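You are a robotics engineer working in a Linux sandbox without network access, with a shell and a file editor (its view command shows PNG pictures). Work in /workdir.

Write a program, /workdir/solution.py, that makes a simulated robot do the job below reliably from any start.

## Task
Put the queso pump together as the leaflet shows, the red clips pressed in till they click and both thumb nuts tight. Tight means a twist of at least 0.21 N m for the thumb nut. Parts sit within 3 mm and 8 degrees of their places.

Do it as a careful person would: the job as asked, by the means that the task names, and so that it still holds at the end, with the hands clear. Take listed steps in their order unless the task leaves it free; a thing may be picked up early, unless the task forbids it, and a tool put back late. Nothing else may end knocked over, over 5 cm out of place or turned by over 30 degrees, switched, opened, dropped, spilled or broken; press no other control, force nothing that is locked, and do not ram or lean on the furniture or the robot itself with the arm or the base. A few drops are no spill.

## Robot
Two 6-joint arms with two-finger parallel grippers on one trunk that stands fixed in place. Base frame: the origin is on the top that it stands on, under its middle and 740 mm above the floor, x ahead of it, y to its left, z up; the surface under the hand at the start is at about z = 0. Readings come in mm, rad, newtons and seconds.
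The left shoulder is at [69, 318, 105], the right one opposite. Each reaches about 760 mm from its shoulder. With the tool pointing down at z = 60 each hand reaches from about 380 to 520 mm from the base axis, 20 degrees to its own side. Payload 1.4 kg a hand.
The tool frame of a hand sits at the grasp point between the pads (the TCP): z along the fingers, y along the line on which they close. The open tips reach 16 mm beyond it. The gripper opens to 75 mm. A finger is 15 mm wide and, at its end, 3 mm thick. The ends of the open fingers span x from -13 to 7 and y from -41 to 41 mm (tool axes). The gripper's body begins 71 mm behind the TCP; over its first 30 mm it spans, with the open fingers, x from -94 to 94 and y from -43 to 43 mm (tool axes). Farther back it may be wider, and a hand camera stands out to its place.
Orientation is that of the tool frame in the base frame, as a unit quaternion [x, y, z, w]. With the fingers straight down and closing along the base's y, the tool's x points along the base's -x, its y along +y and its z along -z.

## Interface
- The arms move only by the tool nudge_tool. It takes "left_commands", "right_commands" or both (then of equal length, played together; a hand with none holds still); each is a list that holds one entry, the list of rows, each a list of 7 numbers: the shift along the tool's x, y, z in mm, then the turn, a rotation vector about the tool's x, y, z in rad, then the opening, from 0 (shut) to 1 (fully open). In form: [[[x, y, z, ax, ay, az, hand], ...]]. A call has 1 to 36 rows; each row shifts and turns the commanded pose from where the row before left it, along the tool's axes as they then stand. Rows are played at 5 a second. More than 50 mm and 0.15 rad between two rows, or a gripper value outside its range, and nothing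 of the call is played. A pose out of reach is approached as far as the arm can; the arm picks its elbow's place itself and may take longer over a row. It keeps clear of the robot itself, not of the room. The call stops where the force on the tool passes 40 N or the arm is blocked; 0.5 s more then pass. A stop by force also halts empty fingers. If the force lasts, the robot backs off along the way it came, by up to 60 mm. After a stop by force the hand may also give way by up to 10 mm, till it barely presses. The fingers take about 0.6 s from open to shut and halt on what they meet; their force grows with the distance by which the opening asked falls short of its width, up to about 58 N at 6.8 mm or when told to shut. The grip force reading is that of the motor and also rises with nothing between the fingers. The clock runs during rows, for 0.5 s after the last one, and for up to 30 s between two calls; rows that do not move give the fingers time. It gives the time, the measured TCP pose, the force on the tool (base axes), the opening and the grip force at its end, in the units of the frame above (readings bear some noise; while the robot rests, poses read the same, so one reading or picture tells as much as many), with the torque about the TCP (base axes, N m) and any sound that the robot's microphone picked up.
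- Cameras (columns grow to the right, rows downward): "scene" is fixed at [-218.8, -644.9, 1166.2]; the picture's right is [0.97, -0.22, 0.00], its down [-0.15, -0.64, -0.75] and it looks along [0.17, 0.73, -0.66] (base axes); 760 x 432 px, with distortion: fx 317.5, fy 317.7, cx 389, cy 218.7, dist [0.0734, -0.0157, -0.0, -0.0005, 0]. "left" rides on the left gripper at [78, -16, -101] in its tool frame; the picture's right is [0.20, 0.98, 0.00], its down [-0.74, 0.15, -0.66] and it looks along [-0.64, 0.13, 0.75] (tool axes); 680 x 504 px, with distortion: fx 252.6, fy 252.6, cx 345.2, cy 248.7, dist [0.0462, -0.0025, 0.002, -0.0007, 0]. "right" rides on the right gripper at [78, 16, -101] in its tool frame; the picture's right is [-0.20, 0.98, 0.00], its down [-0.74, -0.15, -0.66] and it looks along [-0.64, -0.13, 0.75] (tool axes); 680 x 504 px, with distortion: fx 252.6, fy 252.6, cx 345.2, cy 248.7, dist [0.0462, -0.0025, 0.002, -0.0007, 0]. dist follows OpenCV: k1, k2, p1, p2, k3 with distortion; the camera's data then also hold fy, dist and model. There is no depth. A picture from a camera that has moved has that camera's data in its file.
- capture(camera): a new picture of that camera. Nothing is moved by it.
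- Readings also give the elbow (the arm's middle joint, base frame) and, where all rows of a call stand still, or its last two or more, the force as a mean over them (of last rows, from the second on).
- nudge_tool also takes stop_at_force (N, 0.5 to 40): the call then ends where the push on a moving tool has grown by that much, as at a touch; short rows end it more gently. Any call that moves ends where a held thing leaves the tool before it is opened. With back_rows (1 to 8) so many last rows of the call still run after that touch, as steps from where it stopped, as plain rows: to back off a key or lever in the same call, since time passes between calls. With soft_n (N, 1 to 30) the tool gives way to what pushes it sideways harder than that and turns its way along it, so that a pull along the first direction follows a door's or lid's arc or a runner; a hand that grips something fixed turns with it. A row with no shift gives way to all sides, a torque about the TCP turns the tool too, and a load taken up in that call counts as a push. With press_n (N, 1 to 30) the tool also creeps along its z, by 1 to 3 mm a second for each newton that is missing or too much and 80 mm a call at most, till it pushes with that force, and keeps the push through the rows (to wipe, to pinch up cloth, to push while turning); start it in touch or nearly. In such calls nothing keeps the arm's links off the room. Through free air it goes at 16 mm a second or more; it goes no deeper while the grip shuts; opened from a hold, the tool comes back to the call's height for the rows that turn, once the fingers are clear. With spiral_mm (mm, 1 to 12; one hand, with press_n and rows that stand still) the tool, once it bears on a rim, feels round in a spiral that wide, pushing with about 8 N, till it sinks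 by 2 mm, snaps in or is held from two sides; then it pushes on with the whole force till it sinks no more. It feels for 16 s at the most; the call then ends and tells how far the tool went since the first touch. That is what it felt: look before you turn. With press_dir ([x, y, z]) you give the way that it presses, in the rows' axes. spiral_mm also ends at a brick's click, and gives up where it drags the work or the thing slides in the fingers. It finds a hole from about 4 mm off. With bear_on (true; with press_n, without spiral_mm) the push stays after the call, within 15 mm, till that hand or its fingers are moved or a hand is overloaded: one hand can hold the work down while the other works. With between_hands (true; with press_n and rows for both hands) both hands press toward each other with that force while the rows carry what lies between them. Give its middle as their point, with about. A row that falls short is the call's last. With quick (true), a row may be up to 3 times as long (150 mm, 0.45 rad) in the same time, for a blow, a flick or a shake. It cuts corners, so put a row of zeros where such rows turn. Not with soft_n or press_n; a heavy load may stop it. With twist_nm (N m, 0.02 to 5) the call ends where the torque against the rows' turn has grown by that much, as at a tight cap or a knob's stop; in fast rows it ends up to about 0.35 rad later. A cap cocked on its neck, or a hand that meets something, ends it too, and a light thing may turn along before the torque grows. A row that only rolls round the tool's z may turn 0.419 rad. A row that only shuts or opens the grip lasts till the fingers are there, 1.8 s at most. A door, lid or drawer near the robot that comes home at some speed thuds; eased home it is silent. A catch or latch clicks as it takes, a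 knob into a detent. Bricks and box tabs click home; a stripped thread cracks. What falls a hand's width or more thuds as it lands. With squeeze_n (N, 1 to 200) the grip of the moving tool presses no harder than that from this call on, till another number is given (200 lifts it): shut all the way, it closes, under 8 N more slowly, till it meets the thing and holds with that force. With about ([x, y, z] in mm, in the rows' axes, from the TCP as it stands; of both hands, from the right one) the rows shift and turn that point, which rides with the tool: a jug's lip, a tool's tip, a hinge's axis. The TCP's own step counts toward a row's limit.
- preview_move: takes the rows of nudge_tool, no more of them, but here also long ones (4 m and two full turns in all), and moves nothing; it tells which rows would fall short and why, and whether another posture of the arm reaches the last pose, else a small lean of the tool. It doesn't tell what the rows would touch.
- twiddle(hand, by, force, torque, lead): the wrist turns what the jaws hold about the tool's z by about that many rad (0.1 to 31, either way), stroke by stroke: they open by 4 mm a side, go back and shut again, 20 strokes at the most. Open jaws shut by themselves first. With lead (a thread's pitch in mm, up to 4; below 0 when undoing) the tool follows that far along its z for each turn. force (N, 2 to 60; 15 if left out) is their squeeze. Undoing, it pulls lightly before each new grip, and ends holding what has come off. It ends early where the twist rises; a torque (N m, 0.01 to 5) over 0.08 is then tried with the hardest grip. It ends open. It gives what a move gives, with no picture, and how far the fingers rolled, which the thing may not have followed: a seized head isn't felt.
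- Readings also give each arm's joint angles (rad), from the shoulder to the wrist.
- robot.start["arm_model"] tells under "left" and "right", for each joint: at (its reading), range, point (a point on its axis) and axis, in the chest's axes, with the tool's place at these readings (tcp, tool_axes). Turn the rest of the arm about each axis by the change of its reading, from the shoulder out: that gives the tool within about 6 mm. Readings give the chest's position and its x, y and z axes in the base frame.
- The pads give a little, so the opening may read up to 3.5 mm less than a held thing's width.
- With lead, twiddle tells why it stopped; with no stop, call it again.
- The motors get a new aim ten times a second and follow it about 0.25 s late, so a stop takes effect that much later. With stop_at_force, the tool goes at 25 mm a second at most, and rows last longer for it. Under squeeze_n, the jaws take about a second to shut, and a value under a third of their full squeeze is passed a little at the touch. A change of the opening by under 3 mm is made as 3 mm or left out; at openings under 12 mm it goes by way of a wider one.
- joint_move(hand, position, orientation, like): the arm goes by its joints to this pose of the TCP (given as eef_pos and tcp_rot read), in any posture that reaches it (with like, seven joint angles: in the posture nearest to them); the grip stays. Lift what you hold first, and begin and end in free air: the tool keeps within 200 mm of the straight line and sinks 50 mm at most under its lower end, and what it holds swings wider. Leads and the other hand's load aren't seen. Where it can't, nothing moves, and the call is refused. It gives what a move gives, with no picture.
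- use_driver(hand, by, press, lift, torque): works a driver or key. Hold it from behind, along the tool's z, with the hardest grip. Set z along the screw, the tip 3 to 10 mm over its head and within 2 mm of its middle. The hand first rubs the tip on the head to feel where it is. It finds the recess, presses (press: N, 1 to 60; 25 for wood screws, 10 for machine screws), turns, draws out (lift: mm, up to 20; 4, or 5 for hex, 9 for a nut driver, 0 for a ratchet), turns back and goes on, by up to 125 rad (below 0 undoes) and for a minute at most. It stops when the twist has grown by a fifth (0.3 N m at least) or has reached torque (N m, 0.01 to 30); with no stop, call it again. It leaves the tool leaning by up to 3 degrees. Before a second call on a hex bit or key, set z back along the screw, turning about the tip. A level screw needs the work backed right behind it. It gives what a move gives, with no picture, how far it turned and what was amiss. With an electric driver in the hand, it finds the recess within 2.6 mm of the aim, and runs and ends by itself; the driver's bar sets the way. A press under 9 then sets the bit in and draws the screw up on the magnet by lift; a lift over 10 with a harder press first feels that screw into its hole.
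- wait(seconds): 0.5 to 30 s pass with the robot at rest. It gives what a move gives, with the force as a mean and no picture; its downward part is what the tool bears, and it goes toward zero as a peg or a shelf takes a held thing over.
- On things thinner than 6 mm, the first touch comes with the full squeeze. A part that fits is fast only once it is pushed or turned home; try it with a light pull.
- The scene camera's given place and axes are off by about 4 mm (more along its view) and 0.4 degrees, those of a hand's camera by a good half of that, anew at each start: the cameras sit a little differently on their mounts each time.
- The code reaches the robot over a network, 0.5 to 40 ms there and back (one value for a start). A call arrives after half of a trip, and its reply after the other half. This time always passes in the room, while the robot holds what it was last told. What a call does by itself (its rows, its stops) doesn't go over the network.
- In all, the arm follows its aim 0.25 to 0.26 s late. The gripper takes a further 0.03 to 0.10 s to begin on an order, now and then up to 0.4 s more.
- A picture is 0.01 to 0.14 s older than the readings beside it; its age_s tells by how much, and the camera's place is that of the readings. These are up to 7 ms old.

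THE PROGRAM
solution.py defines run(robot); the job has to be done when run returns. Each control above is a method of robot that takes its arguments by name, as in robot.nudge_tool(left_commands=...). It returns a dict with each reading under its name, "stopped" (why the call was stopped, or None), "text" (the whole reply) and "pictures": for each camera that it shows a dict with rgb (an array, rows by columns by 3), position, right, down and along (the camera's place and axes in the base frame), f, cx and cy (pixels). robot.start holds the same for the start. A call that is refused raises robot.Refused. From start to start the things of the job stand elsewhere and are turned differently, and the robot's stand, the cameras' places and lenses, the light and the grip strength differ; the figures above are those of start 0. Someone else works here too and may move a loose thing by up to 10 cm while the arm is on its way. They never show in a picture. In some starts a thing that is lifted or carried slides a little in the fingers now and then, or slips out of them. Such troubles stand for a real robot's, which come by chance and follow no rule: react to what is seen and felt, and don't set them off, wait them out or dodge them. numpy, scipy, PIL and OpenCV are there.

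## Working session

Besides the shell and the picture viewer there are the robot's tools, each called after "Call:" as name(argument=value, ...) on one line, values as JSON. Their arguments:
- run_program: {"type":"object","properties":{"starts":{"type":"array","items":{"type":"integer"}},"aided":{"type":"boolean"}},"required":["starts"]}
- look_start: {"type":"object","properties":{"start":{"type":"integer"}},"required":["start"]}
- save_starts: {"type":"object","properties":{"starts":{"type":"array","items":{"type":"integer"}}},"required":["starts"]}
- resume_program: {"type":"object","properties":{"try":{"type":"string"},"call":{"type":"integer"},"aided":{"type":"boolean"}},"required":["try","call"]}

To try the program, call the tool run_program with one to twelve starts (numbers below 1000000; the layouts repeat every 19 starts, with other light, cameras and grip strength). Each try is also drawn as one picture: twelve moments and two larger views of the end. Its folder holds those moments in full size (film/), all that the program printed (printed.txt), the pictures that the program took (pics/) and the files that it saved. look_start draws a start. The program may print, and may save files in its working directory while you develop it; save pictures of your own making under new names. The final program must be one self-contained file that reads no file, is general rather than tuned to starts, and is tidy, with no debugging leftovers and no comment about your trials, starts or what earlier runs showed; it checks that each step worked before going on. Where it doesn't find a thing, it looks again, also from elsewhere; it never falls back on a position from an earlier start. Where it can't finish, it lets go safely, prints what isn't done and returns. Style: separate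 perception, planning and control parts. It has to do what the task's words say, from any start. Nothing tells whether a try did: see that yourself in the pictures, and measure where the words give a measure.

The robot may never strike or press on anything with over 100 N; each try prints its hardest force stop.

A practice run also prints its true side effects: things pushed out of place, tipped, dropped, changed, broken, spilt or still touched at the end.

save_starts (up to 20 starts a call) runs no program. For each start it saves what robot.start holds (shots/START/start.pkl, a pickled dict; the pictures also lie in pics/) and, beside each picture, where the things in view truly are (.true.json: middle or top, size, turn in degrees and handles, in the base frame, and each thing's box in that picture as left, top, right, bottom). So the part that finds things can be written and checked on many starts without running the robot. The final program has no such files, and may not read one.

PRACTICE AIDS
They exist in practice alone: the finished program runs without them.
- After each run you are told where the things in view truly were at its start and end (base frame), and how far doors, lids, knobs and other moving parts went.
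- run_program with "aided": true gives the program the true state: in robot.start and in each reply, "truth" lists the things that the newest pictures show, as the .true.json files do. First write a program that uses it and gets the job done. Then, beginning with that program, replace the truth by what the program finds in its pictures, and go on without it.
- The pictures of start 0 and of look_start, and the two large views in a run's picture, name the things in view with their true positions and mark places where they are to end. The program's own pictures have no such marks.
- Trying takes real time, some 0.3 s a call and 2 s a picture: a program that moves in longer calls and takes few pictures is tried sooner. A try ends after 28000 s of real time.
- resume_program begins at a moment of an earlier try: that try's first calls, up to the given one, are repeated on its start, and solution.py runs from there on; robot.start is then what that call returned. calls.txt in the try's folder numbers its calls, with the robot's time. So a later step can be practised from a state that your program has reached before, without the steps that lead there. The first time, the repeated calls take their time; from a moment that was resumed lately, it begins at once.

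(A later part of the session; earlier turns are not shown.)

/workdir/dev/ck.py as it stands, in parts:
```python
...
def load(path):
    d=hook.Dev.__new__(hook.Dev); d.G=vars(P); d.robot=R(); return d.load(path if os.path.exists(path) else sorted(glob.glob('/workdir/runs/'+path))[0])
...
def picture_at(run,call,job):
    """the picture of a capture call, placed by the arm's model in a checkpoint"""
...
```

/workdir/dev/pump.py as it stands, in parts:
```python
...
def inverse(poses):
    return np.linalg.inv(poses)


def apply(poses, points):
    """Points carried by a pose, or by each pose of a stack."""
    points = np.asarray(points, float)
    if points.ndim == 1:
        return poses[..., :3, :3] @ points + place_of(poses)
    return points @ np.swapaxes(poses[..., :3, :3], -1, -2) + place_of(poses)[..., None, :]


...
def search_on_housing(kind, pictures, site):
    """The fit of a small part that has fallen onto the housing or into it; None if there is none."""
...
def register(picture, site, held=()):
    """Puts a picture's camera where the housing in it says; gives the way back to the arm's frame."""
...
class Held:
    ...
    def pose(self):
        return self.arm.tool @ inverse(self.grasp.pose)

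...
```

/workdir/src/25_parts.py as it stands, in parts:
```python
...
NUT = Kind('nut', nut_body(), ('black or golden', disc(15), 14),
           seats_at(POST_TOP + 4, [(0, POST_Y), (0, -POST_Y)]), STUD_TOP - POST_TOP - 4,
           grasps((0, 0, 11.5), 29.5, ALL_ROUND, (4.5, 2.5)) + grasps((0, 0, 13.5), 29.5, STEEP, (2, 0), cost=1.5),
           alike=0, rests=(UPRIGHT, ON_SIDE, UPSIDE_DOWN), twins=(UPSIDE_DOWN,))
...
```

View /workdir/v.png

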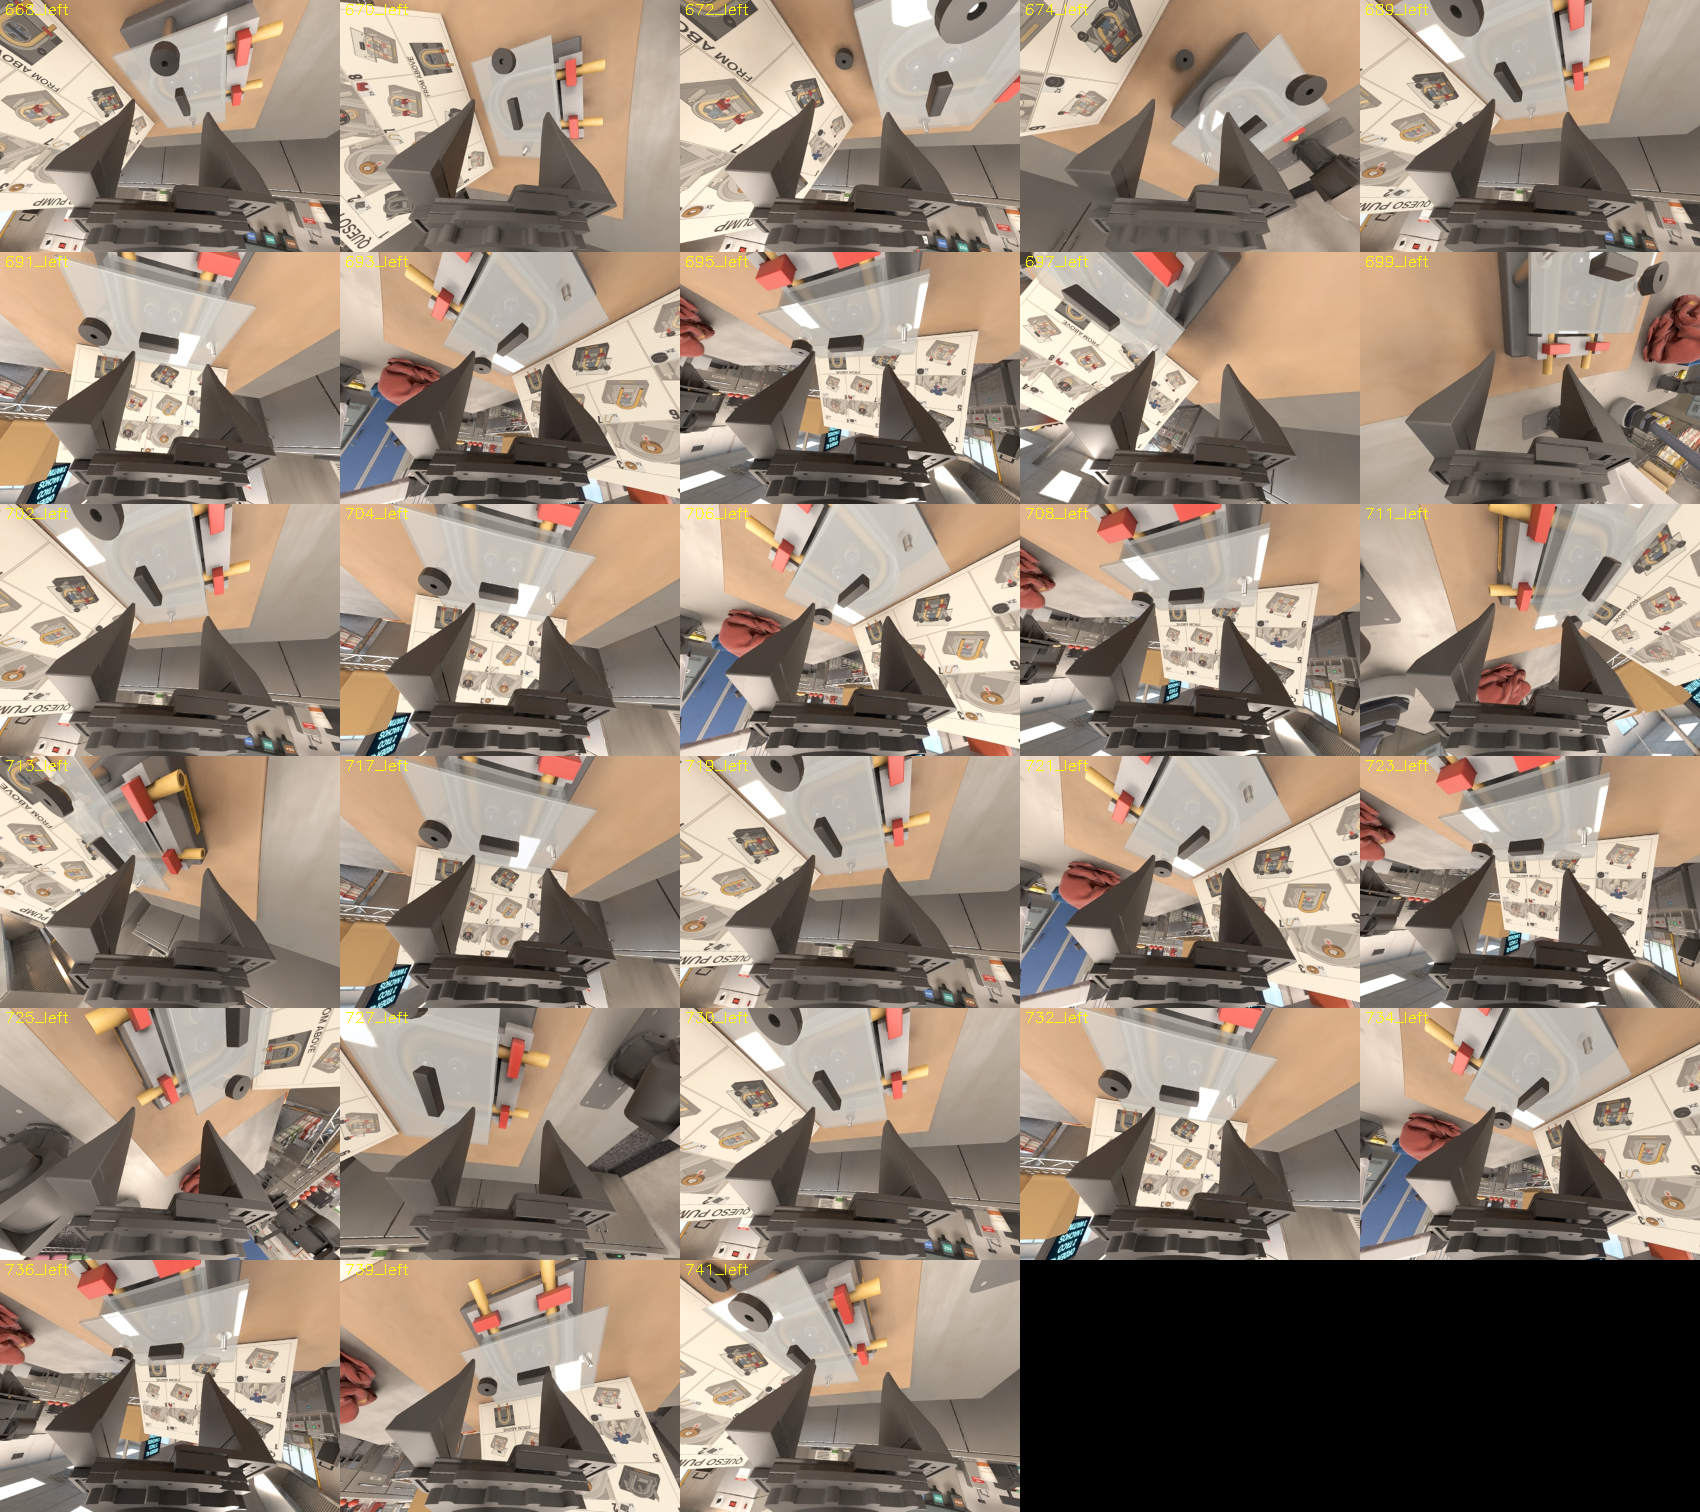

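```bash
cd /workdir; ls runs/040_start298/ck_* ; cat dev/ck.py; cat runs/039_start298/pics/689_left.json; echo; sed -n 1,75p src/40_picture.py; cat src/44_site.py; cat src/48_tracking.py
```

```text
runs/040_start298/ck_0038_survey.pkl
runs/040_start298/ck_0047_picked_bush.pkl
runs/040_start298/ck_0069_bush.pkl
runs/040_start298/ck_0069_seat_bush.pkl
runs/040_start298/ck_0080_picked_rotor.pkl
runs/040_start298/ck_0107_rotor.pkl
runs/040_start298/ck_0107_seat_rotor.pkl
runs/040_start298/ck_0114_picked_roller.pkl
runs/040_start298/ck_0135_roller.pkl
runs/040_start298/ck_0135_seat_roller.pkl
runs/040_start298/ck_0142_picked_roller.pkl
runs/040_start298/ck_0163_roller.pkl
runs/040_start298/ck_0163_seat_roller.pkl
runs/040_start298/ck_0172_picked_roller.pkl
runs/040_start298/ck_0196_roller.pkl
runs/040_start298/ck_0196_seat_roller.pkl
runs/040_start298/ck_0201_insp_roller.pkl
runs/040_start298/ck_0210_picked_roller.pkl
runs/040_start298/ck_0224_picked_roller.pkl
runs/040_start298/ck_0237_picked_roller.pkl
runs/040_start298/ck_0254_roller.pkl
runs/040_start298/ck_0254_seat_roller.pkl
runs/040_start298/ck_0261_picked_retainer.pkl
runs/040_start298/ck_0279_retainer.pkl
runs/040_start298/ck_0279_seat_retainer.pkl
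runs/040_start298/ck_0284_insp_clip.pkl
runs/040_start298/ck_0285_short.pkl
runs/040_start298/ck_0311_picked_tube.pkl
runs/040_start298/ck_0327_seat_tube.pkl
runs/040_start298/ck_0327_tube.pkl
runs/040_start298/ck_0331_insp_clip.pkl
runs/040_start298/ck_0339_picked_clip.pkl
runs/040_start298/ck_0350_insp_clip.pkl
runs/040_start298/ck_0363_picked_clip.pkl
runs/040_start298/ck_0375_insp_clip.pkl
runs/040_start298/ck_0382_picked_clip.pkl
runs/040_start298/ck_0406_clip.pkl
runs/040_start298/ck_0406_seat_clip.pkl
runs/040_start298/ck_0410_insp_clip.pkl
runs/040_start298/ck_0417_picked_clip.pkl
runs/040_start298/ck_0429_insp_clip.pkl
runs/040_start298/ck_0436_picked_clip.pkl
runs/040_start298/ck_0447_insp_clip.pkl
runs/040_start298/ck_0454_picked_clip.pkl
runs/040_start298/ck_0479_clip.pkl
runs/040_start298/ck_0479_seat_clip.pkl
runs/040_start298/ck_0486_picked_cover.pkl
runs/040_start298/ck_0509_cover.pkl
runs/040_start298/ck_0509_seat_cover.pkl
runs/040_start298/ck_0514_insp_nut.pkl
runs/040_start298/ck_0521_picked_nut.pkl
runs/040_start298/ck_0542_nut.pkl
runs/040_start298/ck_0542_seat_nut.pkl
runs/040_start298/ck_0615_nut.pkl
runs/040_start298/ck_0615_seat_nut.pkl
runs/040_start298/ck_0619_insp_nut.pkl
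runs/040_start298/ck_0637_onh_nut.pkl
runs/040_start298/ck_0647_insp_nut.pkl
runs/040_start298/ck_0654_picked_nut.pkl
runs/040_start298/ck_0670_nut.pkl
runs/040_start298/ck_0670_seat_nut.pkl
runs/040_start298/ck_0741_nut.pkl
runs/040_start298/ck_0741_seat_nut.pkl
import sys; sys.path.insert(0,'/workdir/dev')
import pump as P; from pump import *; import pickle,glob,time,hook,os
from mont import mont,up,gam,flip
from data import draw
np.set_printoptions(precision=2,suppress=True,linewidth=190)
class R:
    n=0
    class Refused(Exception): pass
    def preview_move(s,**k): return {'text':''}
def load(path):
    d=hook.Dev.__new__(hook.Dev); d.G=vars(P); d.robot=R(); return d.load(path if os.path.exists(path) else sorted(glob.glob('/workdir/runs/'+path))[0])
from hook import fix
P.ArmModel.handicap=0.0
def files(pat): return sorted(glob.glob('/workdir/runs/'+pat))
def short(f): return f.split('/')[-2][:3]+'s'+f.split('/')[-2].split('start')[1]+':'+f.split('_')[-3 if 'seat' in f or 'picked' in f else -2]
def st(a,b,p): d=step_between(a,b,p); return f'{d[3:].round(1)} {(d[:3]/DEG).round(1)}'
def picture_at(run,call,job):
    """the picture of a capture call, placed by the arm's model in a checkpoint"""
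    import json; from PIL import Image
    caps=[int(l.split()[0]) for l in open(f'/workdir/runs/{run}/calls.txt') if l.strip().endswith('capture')]
    fs=sorted((f for f in glob.glob(f'/workdir/runs/{run}/pics/*.png') if not os.path.basename(f).startswith('000')),key=lambda f:int(os.path.basename(f).split('_')[0]))
    f=fs[caps.index(call)]; shot=json.load(open(f[:-3]+'json')); shot['rgb']=np.array(Image.open(f).convert('RGB'))
    arm=job.crew.arms[f.split('_')[-1][:-4]]; tool=stated_pose(shot)@inverse(arm.model.mount); q=arm.model.solve(tool)
    for _ in range(8):
        T=link_frames(q)[6]; want=shift(-FOOT[arm.side])@tool; q=q+np.linalg.solve(jacobian(q),step_between(T,want,np.zeros(3)))
    return Picture(shot,arm.model,q,np.zeros(6),arm.width)
{"position": [267.7, 258.6, 243.7], "right": [-0.9417, 0.3143, -0.12], "down": [0.0552, 0.4964, 0.8663], "along": [0.3319, 0.8091, -0.4849], "f": 252.6, "cx": 345.2, "cy": 248.7, "fy": 252.6, "dist": [0.0462, -0.0025, 0.002, -0.0007, 0], "model": "radial", "age_s": 0.036}
# ----------------------------------------------------------------------------------------------
# Perception: pictures and edges
# ----------------------------------------------------------------------------------------------

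def stated_pose(shot):
    """The pose of a camera as the robot states it."""
    pose = shift(shot['position'])
    left, _, right = np.linalg.svd(np.array([shot['right'], shot['down'], shot['along']], float).T)
    pose[:3, :3] = left @ right
    return pose


class Picture:
    """A picture with its lens; one from a hand also keeps the readings of that moment."""

    GRIPPER = np.s_[-74:-14, 280:420]        # where a hand's camera always shows the grey gripper

    def __init__(self, shot, arm=None, motors=None, heading=None, opening=None):
        self.rgb = np.asarray(shot['rgb'])
        self.size = np.array(self.rgb.shape[1::-1])
        self.focus = np.array([shot['f'], shot.get('fy', shot['f'])], float)
        self.centre = np.array([shot['cx'], shot['cy']], float)
        self.distortion = np.array(shot.get('dist', np.zeros(5)), float)
        self.stated = stated_pose(shot)
        self.arm, self.motors, self.heading, self.opening = arm, motors, heading, opening
        self.place_camera()

    @staticmethod
    def imagined(arm, joints):
        """A stand-in for the picture that an arm would take in a posture."""
        picture = copy(arm.sample_picture)
        picture.arm, picture.motors, picture.heading, picture.opening = arm, joints - arm.errors[:6], 0.0, FULL_OPENING
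        picture.place_camera()
        return picture

    def place_camera(self):
        """Works out the camera's pose from the arm's calibration as it now stands."""
        self.pose = self.stated
        if self.arm:
            self.tool = self.arm.tool(self.motors + self.arm.slip(self.motors, self.heading))
            self.pose = self.tool @ self.arm.camera
        self.from_world = inverse(self.pose)

    @property
    def eye(self):
        return place_of(self.pose)

    def pixels(self, points):
        """Where points show; those behind the camera fall far outside the picture."""
        local = apply(self.from_world, points)
        flat = local[..., :2] / np.maximum(local[..., 2:], 0.01)
        x, y = np.moveaxis(np.clip(flat, -3, 3), -1, 0)
        k1, k2, p1, p2, k3 = self.distortion
        r2 = np.minimum(x * x + y * y, 4)
        gain = 1 + r2 * (k1 + r2 * (k2 + r2 * k3))
        bent = np.stack([x * gain + 2 * p1 * x * y + p2 * (r2 + 2 * x * x),
                         y * gain + 2 * p2 * x * y + p1 * (r2 + 2 * y * y)], axis=-1)
        return np.clip(flat, -9, 9) * self.focus + (bent - np.clip(flat, -3, 3)) * self.focus + self.centre

    def shows(self, points, screens=()):
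        """Whether points lie in the picture, hidden neither by the hand nor by (body, pose) screens."""
        pixels = self.pixels(points)
        shown = ((pixels > 3) & (pixels < self.size - 4)).all(-1)
        screens = [(body, pose, 0.0) for body, pose in screens]
        if self.arm:
            screens.append((hand_body(round(self.opening)), self.tool, 0.8))
        for body, pose, grown in screens:
            back = inverse(pose)
            shown[shown] = ~body.hides(apply(back, points[shown]), apply(back, self.eye), grown)
        return shown

    def sample(self, pixels, image=None, smooth=cv2.INTER_LINEAR):
        """An image's values at a two-dimensional array of pixel places."""
        image = self.rgb if image is None else image
        return cv2.remap(image, pixels.astype('f4'), None, smooth, borderMode=cv2.BORDER_REPLICATE).astype('f4')
# ----------------------------------------------------------------------------------------------
# Perception: what is known of the work place
# ----------------------------------------------------------------------------------------------

@dataclass(eq=False)
class Part:
    kind: Kind
    pose: np.ndarray
    seat: int = None                 # the index of its seat, once it is put in
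    home: bool = False               # whether it has been seen in its seat and, if a nut, is tight
    close_ups: list = None           # pictures from near by, if it has been inspected as it now lies

    @property
    def middle(self):
        return apply(self.pose, self.kind.body.middle)


@dataclass
class Site:
    board: np.ndarray
    housing: np.ndarray = None
    surveyed: bool = False
    parts: list = field(default_factory=list)       # all that are not in a hand
    missing: dict = field(default_factory=dict)     # by kind, where a part was when it went missing
    heaps: list = field(default_factory=list)       # outline and height of each layer of cloth

    @property
    def leaflet(self):
        return self.board @ LEAFLET_ON_BOARD

    @property
    def furniture(self):
        return [(HOUSING, self.housing), (LEAFLET, self.leaflet)]

    @property
    def area(self):
        """The corners of the ground on which parts may lie."""
        return place_of(self.board)[:2] - (400, 450), place_of(self.board)[:2] + (160, 450)

    @contextmanager
    def in_doubt(self):
        """For a while, the arms keep as high above everything as they do before the survey."""
        before, self.surveyed = self.surveyed, False
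        try:
            yield
        finally:
            self.surveyed = before

    @contextmanager
    def as_at_step(self, kind):
        """For a while, all parts that go in before those of a kind count as put in."""
        before, earlier = self.parts, STEPS[:STEPS.index(kind)]
        self.parts = [part for part in before if part.kind not in earlier]
        self.parts += [Part(other, self.housing @ seat, index)
                       for other in earlier for index, seat in enumerate(other.seats)]
        try:
            yield
        finally:
            self.parts = before

    def lose(self, part, place):
        self.parts.remove(part)
        self.missing[part.kind] = place

    def seat(self, kind, index):
        """Where a part is to go; the rotor's pins lie as the play on its shaft has left them."""
        for part in self.parts:
            if kind is ROLLER and part.kind is ROTOR and part.seat is not None:
                return part.pose @ inverse(ROTOR.seats[0]) @ kind.seats[index]
        return self.housing @ kind.seats[index]

    def open_seats(self, kind):
        taken = [part.seat for part in self.parts if part.kind is kind]
        return [index for index in range(len(kind.seats)) if index not in taken]

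    def loose(self, kind=None):
        return [part for part in self.parts if part.seat is None and kind in (None, part.kind)]

    def slack_nuts(self):
        return [part for part in self.parts if part.kind is NUT and part.seat is not None and not part.home]

    def move_housing(self, pose):
        """Takes a new pose of the housing, which carries along what is mounted in it."""
        for part in self.parts:
            if part.seat is not None:
                part.pose = pose @ inverse(self.housing) @ part.pose
        self.housing = pose

    def bodies(self, without=None):
        """The housing and the parts, as (body, pose) pairs."""
        return [(HOUSING, self.housing)] + [(part.kind.body, part.pose) for part in self.parts if part is not without]

    def assembly(self):
        """The housing and the parts that are home in it, as one body in the housing's frame."""
        body = HOUSING
        for part in self.parts:
            if part.home:
                body = body.joined(part.kind.body, inverse(self.housing) @ part.pose)
        return body

    def screens(self, point, without=None):
        """What may hide something at a point."""
        return [(body, pose) for body, pose in self.bodies(without)
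                if norm(apply(pose, body.middle) - point) < body.radius + 120]

    def to_tube(self, points):
        """How far points lie from the tube's place, as seen from above."""
        tube = apply(self.seat(TUBE, 0), TUBE.skin[::3])
        return norm(points[..., None, :2] - tube[:, :2], axis=-1).min(-1)

    def in_housing(self, part):
        """Whether a part lies too high to be on the board."""
        return apply(part.pose, part.kind.skin)[:, 2].min() > self.housing[2, 3] + FLOOR - 6

    def may_be_on_housing(self, kind):
        """Whether a part that is not in view may have fallen on the housing; a large one must have been aloft."""
        offset = self.missing.get(kind, place_of(self.housing)) - place_of(self.housing)
        return norm(offset[:2]) < 160 + kind.body.radius and (offset[2] > 30 or not kind.large)

    def is_roofed(self, part):
        """Whether a part lies under an end of the mounted tube, on which it would catch if lifted."""
        skin = apply(part.pose, part.kind.skin)
        return not self.open_seats(TUBE) and skin[:, 2].max() < BOARD_TOP + LEDGE and self.to_tube(skin).min() < 7

    def inside_board(self, points):
        """How far points lie inside the board's edge; below zero if off the board."""
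        flat = (points[..., :2] - place_of(self.board)[:2]) @ self.board[:2, :2]
        return (np.array([270, 330]) - np.abs(flat)).min(-1)

    def surface(self, points):
        """The height of the board, or of the table beside it."""
        return np.where(self.inside_board(points) > 2, BOARD_TOP, 0.0)

    def depth(self, kind, poses):
        """How deep a part would stick in the board or the table; below zero if it floats."""
        skin = apply(poses, kind.skin)
        return (self.surface(skin) - skin[..., 2]).max(-1)

    def settled(self, kind, poses):
        """Poses raised or lowered till the part touches the board or the table."""
        return shift(np.multiply.outer(self.depth(kind, poses), Z)) @ poses
# ----------------------------------------------------------------------------------------------
# Perception: following things that have been found
# ----------------------------------------------------------------------------------------------

def follow_housing(picture, site, held=()):
    """The housing's pose as a picture shows it.  If it has been moved, the site is told.

    Where too little of it shows, the parts in it still tell whether it has been moved by much.
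    """
    def fitted(body, hiding, reach):
        screens = [(part.kind.body, part.pose) for part in hiding] + list(held)
        start = slide_onto_edges(body, site.housing, picture, reach, screens)
        return fit_edges(body, start, [picture], (0.004, 0.004, 0.02, 3, 3, 0.8), (4, 3, 2, 2), screens,
                         prior=site.housing)

    fit = fitted(HOUSING, site.parts, 6)
    if fit.length < 300:
        fit = fitted(site.assembly(), [part for part in site.parts if not part.home], 12)
        in_place = norm(step_between(site.housing, fit.pose, 100 * Z)[3:5]) < 2.5
        if fit.length < 400 or in_place and fit.support > 0.38:
            return site.housing
    if fit.support < 0.5:
        raise Astray('the housing is not where it was')
    step = step_between(site.housing, fit.pose, 70 * Z) * (0, 0, 1, 1, 1, 0)
    if norm(step * (0, 0, 80, 1, 1, 0)) > 1.0:
        site.move_housing(moved(site.housing, step, place_of(site.housing)))
    return fit.pose


def register(picture, site, held=()):
    """Puts a picture's camera where the housing in it says; gives the way back to the arm's frame."""
    back = follow_housing(picture, site, held)
    back = back @ inverse(site.housing)
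    picture.pose, picture.tool = inverse(back) @ picture.pose, inverse(back) @ picture.tool
    picture.from_world = inverse(picture.pose)
    return back


def follow_rotor(pictures, site, held=()):
    """Corrects the pose of the mounted rotor, which turns a little on its shaft; its rollers go along."""
    rotor = next(part for part in site.parts if part.kind is ROTOR)
    rollers = [part for part in site.parts if part.kind is ROLLER and part.seat is not None]
    body, screens = ROTOR.body, [(HOUSING, site.housing), *held]
    for roller in rollers:
        body = body.joined(ROLLER.body, inverse(ROTOR.seats[0]) @ ROLLER.seats[roller.seat])
    centred = ROTOR.nearest_alike(site.seat(ROTOR, 0), rotor.pose)
    turned = likeliest(body, centred @ turn(Z, np.arange(-6, 7) * DEG), pictures, (0, 0, 0), screens, 2)
    fits = [fit_edges(body, start, pictures, (0.002, 0.002, 0.1, 0.4, 0.4, 0.2), (3, 2, 2), screens, prior=centred)
            for start in [rotor.pose, *turned]]
    fit = max(fits, key=lambda fit: fit.support + 0.02 * (fit is fits[0]))
    if fit.support > 0.4:
        for roller in rollers:
            roller.pose = fit.pose @ inverse(rotor.pose) @ roller.pose
        rotor.pose = fit.pose


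def follow_part(part, pictures, site, twins=False):
    """Corrects the pose of a loose part from pictures; tells whether the last one still shows it."""
    kind, screens = part.kind, site.screens(part.middle, part)
    start = likeliest(kind.body, part.pose[None], pictures, (7.5, 7.5, 0), screens)[0]
    fit = fit_edges(kind.body, start, pictures, (0.06, 0.06, 0.1, 3, 3, 1.5), (5, 4, 3, 2, 2), screens)
    if twins:
        fit = truest_twin(kind, fit, pictures, screens)
    fit = at_rest(kind, fit, pictures, screens, site) or above_ground(kind, fit, pictures, screens, site)
    last = fit_edges(kind.body, fit.pose, pictures[-1:], (0.03, 0.03, 0.03, 2, 2, 1), (4, 3, 2), screens)
    there = fit.support > kind.plain and (last.support > 0.45 or last.length < 40)
    if there:
        part.pose = fit.pose
    return there


def follow_held(kind, grasp, picture):
    """The grasp as a picture shows it, which differs if the part has slid or swung; None if it's gone."""
    def fitted(start, spread, spans=(4, 3, 2, 2)):
        return fit_edges(kind.body, start, [picture], spread, spans, axes=picture.tool)

    pose, freely = picture.tool @ inverse(grasp.pose), (0.05, 0.15, 0.05, 3, 1, 3)
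    best = fitted(pose, (0.006, 0.006, 0.006, 0.3, 0.3, 0.3), (3, 2, 2))
    slid, swung = [fitted(pose, freely, (6, 4, 3, 2, 2))], []
    if best.support < 0.65:
        slid += [fitted(shift(-fall * Z) @ pose, (0.012, 0.03, 0.012, 1.5, 0.5, 1.5)) for fall in range(2, 18, 2)]
        turned = np.array([moved(pose, np.r_[angle * picture.tool[:3, 1], 0, 0, 0], apply(picture.tool, 10 * Z))
                           for angle in np.arange(-60, 61, 4 if kind.large else 10) * DEG])
        swung = [fitted(start, freely) for start in likeliest(kind.body, turned, [picture], (9, 9, 0))]
    for rivals in (slid, swung):
        rival = max(rivals, key=lambda fit: fit.merit, default=best)
        if rival.support > best.support + 0.06:
            best = rival
    return (Grasp(inverse(best.pose) @ picture.tool, grasp.width, 0.0, grasp.mounting_cost)
            if best.support > 0.42 else None)


def first_held(reach, kind, picture):
    """The grasp just after the fingers have shut, when the part still has its old height."""
    planned, found = inverse(reach.grasp.pose), inverse(picture.tool) @ reach.pose
    step = step_between(planned, found, kind.body.middle) * (0, 1, 0, 1, 0, 1)
    pose = picture.tool @ moved(planned, step, apply(planned, kind.body.middle))
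    fit = fit_edges(kind.body, pose, [picture], (0.012, 0.012, 0.05, 2, 2, 0.5), (5, 4, 3, 2, 2))
    return Grasp(inverse(fit.pose if fit.support > 0.5 else pose) @ picture.tool,
                 reach.grasp.width, 0.0, reach.grasp.mounting_cost)


def fit_at_seat(part, seat, pictures, site):
    """The fit of a part that has been put in: in its seat, or wherever it has stuck on the way.

    Nothing stops the tube from lying farther out along its legs, so that is tried as well.
    """
    def best_from(starts):
        return max((fit_edges(kind.body, start, pictures, (0.03, 0.03, 0.06, 0.7, 0.7, 1.5), (4, 3, 2, 2), screens)
                    for start in starts), key=lambda fit: fit.support)

    kind, screens = part.kind, site.screens(part.middle, part)
    down = best_from(part.pose @ shift(np.outer((-3, -1.5, 0, 1.5) if kind is TUBE else [0], X)))
    higher = shift(np.outer(np.arange(0, kind.entry + 5, 2.5), site.housing[:3, 2])) @ seat
    stuck = best_from(likeliest(kind.body, higher, pictures, (1.5, 1.5, 0), screens, 2))
    return stuck if stuck.support > down.support + 0.08 else down
```

```bash
cd /workdir; cat > dev/t_z.py <<'E'
from ck import *
job=load('040_start298/ck_0615_nut.pkl'); site=job.site
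site.parts=[p for p in site.parts if p.seat is not None]
run='039_start298'
caps=[int(l.split()[0]) for l in open(f'/workdir/runs/{run}/calls.txt') if l.strip().endswith('capture')]
fs=sorted((f for f in glob.glob(f'/workdir/runs/{run}/pics/*.png') if not os.path.basename(f).startswith('000')),key=lambda f:int(os.path.basename(f).split('_')[0]))
num={int(os.path.basename(f).split('_')[0]):c for f,c in zip(fs,caps)}
for grp in ((689,691,693,695),(702,704,706,708),(717,719,721,723),(730,732,734,736)):
    pics=[picture_at(run,num[n],job) for n in grp]
    for p in pics:
        try: register(p,site)
        except Exception as e: print('reg',e)
    orig=P.best_fit
    def bf(*a):
        f=orig(*a); print('   cand',apply(inverse(site.housing),apply(f.pose,NUT.body.middle)).round(0),'sup %.2f len %.0f tilt %.0f'%(f.support,f.length,np.degrees(np.arccos(abs(f.pose[2,2]))))); return f
    P.best_fit=bf
    f=search_on_housing(NUT,pics,site); P.best_fit=orig
    print(grp,f and (apply(f.pose,NUT.body.middle),f.support))
E
cd dev; OMP_NUM_THREADS=1 python3 t_z.py; cat ../src/25_parts.py; sed -n 75,254p ../src/40_picture.py
```

```text
   cand [  5.  11. 104.] sup 0.46 len 372 tilt 56
   cand [  6.  -8. 106.] sup 0.55 len 438 tilt 55
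   cand [  1. -72. 111.] sup 0.87 len 587 tilt 0
   cand [ -9.  -6. 127.] sup 0.32 len 1234 tilt 55
   cand [-68. -18.  73.] sup 0.56 len 678 tilt 89
   cand [-31.  69.  53.] sup 0.42 len 156 tilt 70
(689, 691, 693, 695) None
   cand [ -6.  16. 122.] sup 0.00 len 0 tilt 0
   cand [ -4.  -7. 114.] sup 0.31 len 786 tilt 59
   cand [-12. -62. 122.] sup 0.00 len 0 tilt 0
   cand [-53. -28.  40.] sup 0.77 len 57 tilt 88
   cand [-67. -20.  72.] sup 0.63 len 769 tilt 88
   cand [-37.  70.  60.] sup 0.39 len 167 tilt 69
(702, 704, 706, 708) None
   cand [ -0.   7. 124.] sup 0.44 len 1147 tilt 55
   cand [ -0.  -1. 125.] sup 0.47 len 1154 tilt 55
   cand [ -3. -71. 117.] sup 0.32 len 830 tilt 4
   cand [-61. -20.  58.] sup 0.54 len 99 tilt 85
   cand [-34.  69.  56.] sup 0.41 len 145 tilt 65
   cand [-43.  66.  74.] sup 0.00 len 0 tilt 0
(717, 719, 721, 723) None
   cand [  4.  10. 109.] sup 0.49 len 710 tilt 55
   cand [  1.  -0. 123.] sup 0.44 len 1139 tilt 55
   cand [-13. -62. 122.] sup 0.00 len 0 tilt 0
   cand [-75. -31.  88.] sup 0.36 len 1345 tilt 88
   cand [-55. -22.  63.] sup 0.53 len 191 tilt 84
   cand [-32.  69.  54.] sup 0.42 len 159 tilt 70
(730, 732, 734, 736) None
# ----------------------------------------------------------------------------------------------
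# The pump's parts: how each can lie, where it is held and where it goes
# ----------------------------------------------------------------------------------------------

DOWN = turn(Y, np.pi)


@dataclass(eq=False)
class Grasp:
    """A pose of the tool in a part's frame, the width held, and how unwelcome the grasp is."""
    pose: np.ndarray
    width: float
    cost: float = 0.0
    mounting_cost: float = 0.0       # on top of that, for putting the part in with it


def grasps(spot, width, leans, beyond, yaw=0.0, roll=0.0, cost=0.0, mounting_cost=0.0):
    """Grasps whose fingers close on a spot along y, turned by yaw and roll, and lean about that line.

    The fingertips reach past the spot by one of the lengths in beyond, the first being best.
    """
    return [Grasp(shift(spot) @ turn(Z, yaw * DEG) @ turn(X, roll * DEG) @ turn(Y, lean * DEG)
                  @ DOWN @ shift(reach * Z - FINGERTIP), width, cost + 0.3 * rank, mounting_cost)
            for lean in leans for rank, reach in enumerate(beyond)]


@dataclass(eq=False)
class Kind:
    """A kind of part.  Its frame lies at the middle of its underside as it is put in."""
    name: str
    body: Body
    mark: tuple                      # a colour, the outlines that have it from above, their height
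    seats: np.ndarray                # its poses in the housing's frame
    entry: float                     # how far above its seat it first meets what guides it
    grasps: list
    alike: int = 1                   # in how many turns about its z it is the same; 0: in all
    reversible: bool = False         # whether it may go in either way up
    slides: bool = False             # whether it goes home by its own weight
    rests: tuple = (np.eye(4),)      # the ways in which it can lie on a level top
    twins: tuple = ()                # turns about its middle after which it looks much the same
    squeeze: float = 30.0
    plain: float = 0.55              # the share of its edges that must show for it to count as seen
    leeway: float = 4.5              # how far aside of its seat it may show; less if nothing centres it

    @cached_property
    def symmetries(self):
        turns = turn(Z, around(self.alike or 24))
        over = shift(self.body.middle) @ turn(Y, np.pi) @ shift(-self.body.middle)
        return np.vstack([turns, over @ turns]) if self.reversible else turns

    @cached_property
    def skin(self):
        return self.body.skin(6.0)

    @property
    def large(self):
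        return self.body.radius > 60

    def laid(self, turns, centre, height):
        """Poses with these turns, the part's middle over a centre and its lowest point at a height."""
        poses = turns @ shift(-self.body.middle)
        lowest = apply(poses, self.body.corners)[..., 2].min(-1)
        return shift(np.multiply.outer(height - lowest, Z) + (*centre[:2], 0)) @ poses

    def lying(self, step):
        """All the turns in which the part can rest, a step of yaw apart."""
        turns = []
        for rest in self.rests:
            alike = self.alike if abs(rest[2, 2]) > 0.5 else 2 if self.reversible else 1
            turns.append(turn(Z, np.arange(0, 2 * np.pi / alike - 1e-6, step) if alike else np.zeros(1)) @ rest)
        return np.vstack(turns)

    def tumbled(self, step):
        """Turns that cover every way in which the part may lean, about a step apart."""
        steepest = (90 if self.reversible else 180 if len(self.rests) > 1 else 75 if self.large else 60) * DEG
        spins = turn(Z, np.arange(0, 2 * np.pi / self.alike - 1e-6, step) if self.alike else np.zeros(1))
        return np.vstack([turn(Z, way) @ turn(Y, lean) @ spins for lean in np.arange(step, steepest + 0.1, step)
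                          for way in around(round(2 * np.pi * np.sin(lean) / step))])

    def rests_flat(self, pose):
        if self.alike:
            return any(abs(pose[2, :3] @ rest[2, :3]) > 0.999 for rest in self.rests)
        upness = np.abs([rest[2, 2] for rest in self.rests])
        return any(np.abs(abs(pose[2, 2]) - upness) < np.where(upness < 0.5, 0.031, 0.001))

    def lowest(self, pose):
        """The middle of the end that points down."""
        return 2 * self.body.middle * Z * (pose[2, 2] < 0)

    def nearest_alike(self, pose, other):
        """Of the poses that are the same as one for this part, that which is turned most like another."""
        poses = pose @ self.symmetries
        pose = poses[np.sum(poses[:, :3, :3] * other[:3, :3], axis=(1, 2)).argmax()]
        return pose if self.alike else pose @ turn(Z, yaw_of(inverse(pose) @ other))

    def tidied(self, pose):
        """The same pose, with a round part spun so that its y is level."""
        if self.alike or abs(pose[2, 2]) > 0.9995:
            return pose
        return pose @ turn(Z, np.arctan2(-pose[2, 1], -pose[2, 0]))


def seats_at(height, places=((0, 0),)):
    return shift(lifted(places, height))


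def disc(radius):
    return [ring(radius, around(16))]


UPRIGHT, ON_SIDE, UPSIDE_DOWN = np.eye(4), turn(Y, np.pi / 2), turn(Y, np.pi)
SLIGHT, STEEP, ALL_ROUND = range(-40, 41, 10), range(-50, 51, 10), range(-180, 180, 10)

BUSH = Kind('bush', ring_body(17.75, 8.3, 9), ('golden', disc(17), 9), seats_at(FLOOR), SHAFT_TOP - FLOOR,
            grasps((0, 0, 4.5), 35, SLIGHT, (2.5, 1, -0.5, -2)), alike=0, reversible=True, slides=True)
ROTOR = Kind('rotor', rotor_body(), ('black', disc(29), 6), seats_at(49), SHAFT_TOP - 49,
             grasps((0, 0, 22), 48.4, SLIGHT, (6, 2), yaw=45), alike=4, slides=True, squeeze=40.0)
ROLLER = Kind('roller', ring_body(9.6, 3.25, 20), ('white', disc(10), 17), seats_at(54, PINS), 29,
              grasps((0, 0, 12), 19.2, range(-140, 141, 10), (4.5, 2.5))
              + grasps((0, 0, 15), 19.2, STEEP, (2, 0), cost=1.5),
              alike=0, reversible=True, slides=True, rests=(UPRIGHT, ON_SIDE))
RETAINER = Kind('retainer', retainer_body(), ('blue', disc(20), 8), seats_at(74), SHAFT_TOP - 74,
                [grasp for yaw in range(0, 90, 15) for grasp in grasps((0, 0, 15), 23, SLIGHT, (4,), yaw)], alike=4)
TUBE = Kind('tube', tube_body(), ('golden', [solid[:, :2] for solid in tube_body().solids], 7),
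            seats_at(LEDGE), RACE_TOP - LEDGE,
            [grasp for y in (TUBE_BEND, -TUBE_BEND) for yaw in (0, 180) for x in (-108, -111, -60, -15)
             for grasp in grasps((x, y, 7), 14, SLIGHT, (4.5, 2.5), yaw)], squeeze=40.0, leeway=2.1)
CLIP = Kind('clip', clip_body(), ('red', disc(16), 10),
            seats_at(LEDGE, [(SLOT_X, TUBE_BEND), (SLOT_X, -TUBE_BEND)]), RACE_TOP - LEDGE,
            grasps((0, 0, 24), 32, ALL_ROUND, (3, 1, -1, -2.5), mounting_cost=8)
            + grasps((0, 0, 27), 12, ALL_ROUND, (5,), yaw=90)
            + [grasp for roll in (90, -90)
               for grasp in grasps((0, 0, 16.5), 33, range(40, 141, 10), (3, 1, -1), roll=roll)],
            alike=2, rests=(UPRIGHT, ON_SIDE, UPSIDE_DOWN, turn(X, np.pi / 2)), twins=tuple(turn(X, around(4)[1:])))
COVER = Kind('cover', cover_body(), ('black', [rectangle(-6, 6, -23, 23)], 38), seats_at(RACE_TOP), STUD_TOP - POST_TOP,
             [grasp for yaw, width in ((0, 46.8), (90, 10.8), (180, 46.8), (270, 10.8))
              for leans, cost in ((range(-30, 31, 10), 0), ((-50, -40, 40, 50), 2))
              for grasp in grasps((0, 0, 38), width, leans, (5,), yaw, cost=cost)], squeeze=45.0, plain=0.5)
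NUT = Kind('nut', nut_body(), ('black or golden', disc(15), 14),
           seats_at(POST_TOP + 4, [(0, POST_Y), (0, -POST_Y)]), STUD_TOP - POST_TOP - 4,
           grasps((0, 0, 11.5), 29.5, ALL_ROUND, (4.5, 2.5)) + grasps((0, 0, 13.5), 29.5, STEEP, (2, 0), cost=1.5),
           alike=0, rests=(UPRIGHT, ON_SIDE, UPSIDE_DOWN), twins=(UPSIDE_DOWN,))
THREAD, PITCH = 6.5, 1.0             # a nut slips over the rest of its stud
STEPS = (BUSH, ROTOR, ROLLER, RETAINER, TUBE, CLIP, COVER, NUT)
AFTER_TUBE = STEPS[STEPS.index(TUBE) + 1:]
        return cv2.remap(image, pixels.astype('f4'), None, smooth, borderMode=cv2.BORDER_REPLICATE).astype('f4')

    @cached_property
    def cast(self):
        """The colour that the camera gives to grey: to the gripper, or to most of the room."""
        greys = (self.arm.sample_picture.rgb[self.GRIPPER] if self.arm else self.rgb).reshape(-1, 3) + 4.0
        return np.median(greys / greys[:, 1:2], axis=0).astype('f4')

    def colours(self, pixels):
        """The colours at a two-dimensional array of pixel places, freed of the camera's cast."""
        return (self.sample(pixels) + 4) / self.cast

    def edges_of(self, body, pose, screens=()):
        """A body's edge points in view: their places, pixels, normals and lengths in the picture."""
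        points, pieces = body.edges(apply(inverse(pose), self.eye))
        points, pieces = apply(pose, points), pieces @ pose[:3, :3].T
        shown = self.shows(points, screens)
        points, pixels = points[shown], self.pixels(points[shown])
        along = (self.pixels(points + pieces[shown] / 10) - pixels) * 10
        return points, pixels, unit(along)[:, ::-1] * (-1, 1), norm(along, axis=1)

    def nearest_edges(self, pixels, normals, span):
        """How far along each normal the likeliest edge within a span lies, and how clear it is."""
        offsets = np.arange(-span - 1, span + 1.01, 0.5)
        line = pixels[:, None] + offsets[:, None] * normals[:, None]
        aside = (normals[:, ::-1] * (-1, 1))[:, None]
        left, middle, right = (self.sample(line + k * aside, smooth=cv2.INTER_CUBIC) for k in (-1, 0, 1))
        profile = (left + middle + right) / 3
        across = norm(profile[:, 2:] - profile[:, :-2], axis=2)
        lengthwise = norm(left - right, axis=2)[:, 2:-2] / 2
        before, here, after = across[:, :-2], across[:, 1:-1], across[:, 2:]
        contrast = (here - 0.8 * lengthwise - 1.5) / (4 + 0.06 * profile[:, 2:-2].mean(2))
        clarity = np.where((here >= before) & (here >= after), np.maximum(contrast, 0), 0)
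        best = (np.sqrt(clarity) * np.exp(-0.5 * (offsets[2:-2] / (0.55 * span)) ** 2)).argmax(1)
        before, here, after, clarity = (a[np.arange(len(best)), best] for a in (before, here, after, clarity))
        between_samples = 0.25 * (before - after) / np.minimum(before - 2 * here + after, -1e-6)
        return offsets[2:-2][best] + np.clip(between_samples, -0.3, 0.3), np.minimum(clarity, 1)


class EdgeSearch:
    """Tells how well edge points match a picture, for every shift of up to reach pixels."""

    DIRECTIONS = 8

    def __init__(self, picture, pixels, reach):
        self.reach = reach
        self.low = np.maximum(pixels.min(0).astype(int), 0) - reach - 1
        high = np.maximum(np.minimum(pixels.max(0).astype(int), picture.size) + reach + 3, self.low + 2 * reach + 2)
        grid = np.stack(np.meshgrid(*map(np.arange, self.low, high)), -1)
        window = cv2.GaussianBlur(picture.sample(grid), (0, 0), 0.7)
        gx, gy = (cv2.Sobel(window, -1, *order, scale=1 / 8) for order in ((1, 0), (0, 1)))
        xx, xy, yy = ((a * b).sum(2) for a, b in ((gx, gx), (gx, gy), (gy, gy)))
        slopes = np.array([np.sqrt(np.maximum(xx * c * c + 2 * xy * c * s + yy * s * s, 0))
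                           for c, s in ring(1, around(self.DIRECTIONS) / 2)], 'f4')
        clear = np.maximum(slopes - np.roll(slopes, self.DIRECTIONS // 2, 0) - 1, 0)
        maps = np.tanh(clear / (5 + 0.09 * window.mean(2)))
        self.windows = np.lib.stride_tricks.sliding_window_view(maps, (2 * reach + 1,) * 2, axis=(1, 2))

    def scores(self, pixels, normals, lengths):
        """The length of edge that is matched, by the shift's row and column."""
        x, y = np.clip(np.round(pixels - self.low).astype(int) - self.reach, 0,
                       np.subtract(self.windows.shape[2:0:-1], 1)).T
        angles = np.arctan2(normals[:, 1], normals[:, 0])
        direction = np.round(angles / np.pi * self.DIRECTIONS).astype(int) % self.DIRECTIONS
        return np.tensordot(lengths.astype('f4'), self.windows[direction, y, x], 1)


@dataclass
class Fit:
    """A body's pose as pictures give it, and the share of its edges that they bear out."""
    pose: np.ndarray
    support: float = 0.0
    length: float = 0.0
    information: np.ndarray = None

    @property
    def merit(self):
        """Ranks rival fits: edges that are borne out count for it, those that are not against."""
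        return (self.support - 0.3) * self.length


def fit_edges(body, pose, pictures, spread, spans=(4, 3, 2, 2), screens=(), axes=np.eye(4), prior=None):
    """Moves a body till its edges lie on those of the pictures.

    spread says how far it may turn about and shift along the given axes from the prior pose.
    Several pictures may each be off by a little, as their cameras are not placed exactly.
    """
    prior = pose if prior is None else prior
    count = len(pictures)
    to_axes = np.kron(np.eye(2), axes[:3, :3].T) / np.asarray(spread, float)[:, None]
    stiffness = np.eye(6 + 2 * count) * (1.0 if count > 1 else 1e6)
    stiffness[:6, :6] = to_axes.T @ to_axes
    nudges = np.zeros((count, 2))
    for span in spans:
        middle, rates, misses, clarity, lengths = apply(pose, body.middle), [], [], [], []
        for index, picture in enumerate(pictures):
            points, pixels, normals, length = picture.edges_of(body, pose, screens)
            if len(points):
                miss, clear = picture.nearest_edges(pixels + nudges[index], normals, span)
                local = apply(picture.from_world, points)
                slope = np.c_[normals, -np.sum(normals * local[:, :2], 1) / local[:, 2]]
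                slope = (slope * picture.focus[0] / local[:, 2:]) @ picture.pose[:3, :3].T
                rate = np.c_[np.cross(points - middle, slope), slope, np.zeros((len(points), 2 * count))]
                rate[:, 6 + 2 * index:8 + 2 * index] = normals
                rates.append(rate), misses.append(miss), clarity.append(clear), lengths.append(length)
        if not rates:
            return Fit(pose)
        rates, misses, clarity, lengths = map(np.concatenate, (rates, misses, clarity, lengths))
        strain = np.r_[step_between(prior, pose, body.middle), nudges.ravel()]
        step = np.zeros(len(strain))
        for _ in range(4):
            agreement = 1 / (1 + ((misses - rates @ step) / (0.25 * span)) ** 2)
            weights = clarity * agreement ** 2 * np.minimum(lengths / 3, 1) / (0.15 * span) ** 2
            information = rates.T @ (rates * weights[:, None])
            step = np.linalg.solve(information + stiffness, rates.T @ (weights * misses) - stiffness @ strain)
        pose, nudges = moved(pose, step[:6], middle), nudges + step[6:].reshape(-1, 2)
    borne_out = clarity * np.exp(-0.5 * ((misses - rates @ step) / 0.7) ** 2)
    return Fit(pose, lengths @ borne_out / lengths.sum(), lengths.sum(), information[:6, :6])


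def slide_onto_edges(body, pose, picture, reach, screens=(), scales=(1,), yaws=(0,)):
    """A body's pose, swung about the camera by up to reach pixels to where its edges match best.

    Its distance from the camera is tried at the given scales, and its turn with the given yaws.
    """
    points, pixels, normals, lengths = picture.edges_of(body, pose, screens)
    if len(points) < 10:
        return pose
    middle = points.mean(0)
    changes = [moved(np.eye(4), np.r_[yaw * Z, (scale - 1) * (middle - picture.eye)], middle)
               for scale in scales for yaw in yaws]
    pixels = picture.pixels(apply(np.array(changes), points))
    search = EdgeSearch(picture, np.vstack(pixels), reach)
    scores = np.array([search.scores(variant, normals, lengths) for variant in pixels])
    best, row, column = np.unravel_index(scores.argmax(), scores.shape)
    local = apply(picture.from_world, middle)
    offset = np.r_[(np.array([column, row]) - reach) / picture.focus, 0]
    return (picture.pose @ turn_between(unit(local), unit(local + offset * local[2])) @ picture.from_world
            @ changes[best] @ pose)


class Grid:
    """Cells on a level plane, onto which pictures are laid out as seen from above."""

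    def __init__(self, low, high, cell):
        self.low, self.cell = np.asarray(low, float), cell
        self.places = np.stack(np.meshgrid(*(np.arange(a, b, cell) for a, b in zip(low, high)), indexing='ij'), -1)

    def lay_out(self, picture, height, screens=(), steep=0.4):
        """The colours that a picture shows for the cells at a height, and where it sees them steeply enough."""
        points = np.dstack([self.places, np.broadcast_to(height, self.places.shape[:2])])
        shown = picture.shows(points.reshape(-1, 3), screens).reshape(points.shape[:2])
        toward = picture.eye - points
        return picture.colours(picture.pixels(points)), shown & (toward[..., 2] > steep * norm(toward, axis=2))

    def stamp(self, outlines, radius):
        """A square pattern of cells around the origin, 1 within the convex outlines."""
        half = int(radius / self.cell)
        pattern = np.zeros((2 * half + 1, 2 * half + 1), 'f4')
        for outline in outlines:
            cells = np.round((outline[:, ::-1] / self.cell + half) * 16).astype('i4')
            cv2.fillConvexPoly(pattern, cv2.convexHull(cells), 1, shift=4)
        return pattern

    def clear(self, values, corners):
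        """Sets the values of the cells within a convex outline to zero."""
        cells = np.round((corners - self.low)[:, ::-1] / self.cell).astype('i4')
        cv2.fillConvexPoly(values, cv2.convexHull(cells), 0)

    def best_match(self, values, pattern, yaws):
        """The score and the level pose with which a pattern matches the cells' values best."""
        best = (-np.inf, None)
        for yaw in yaws:
            spin = cv2.getRotationMatrix2D((len(pattern) // 2,) * 2, yaw / DEG, 1)
            scores = cv2.filter2D(values, -1, cv2.warpAffine(pattern, spin, pattern.shape),
                                  borderType=cv2.BORDER_CONSTANT)
            if scores.max() > best[0]:
                cell = np.unravel_index(scores.argmax(), scores.shape)
                best = (scores.max(), shift((*self.places[cell], 0)) @ turn(Z, yaw))
        return best
```

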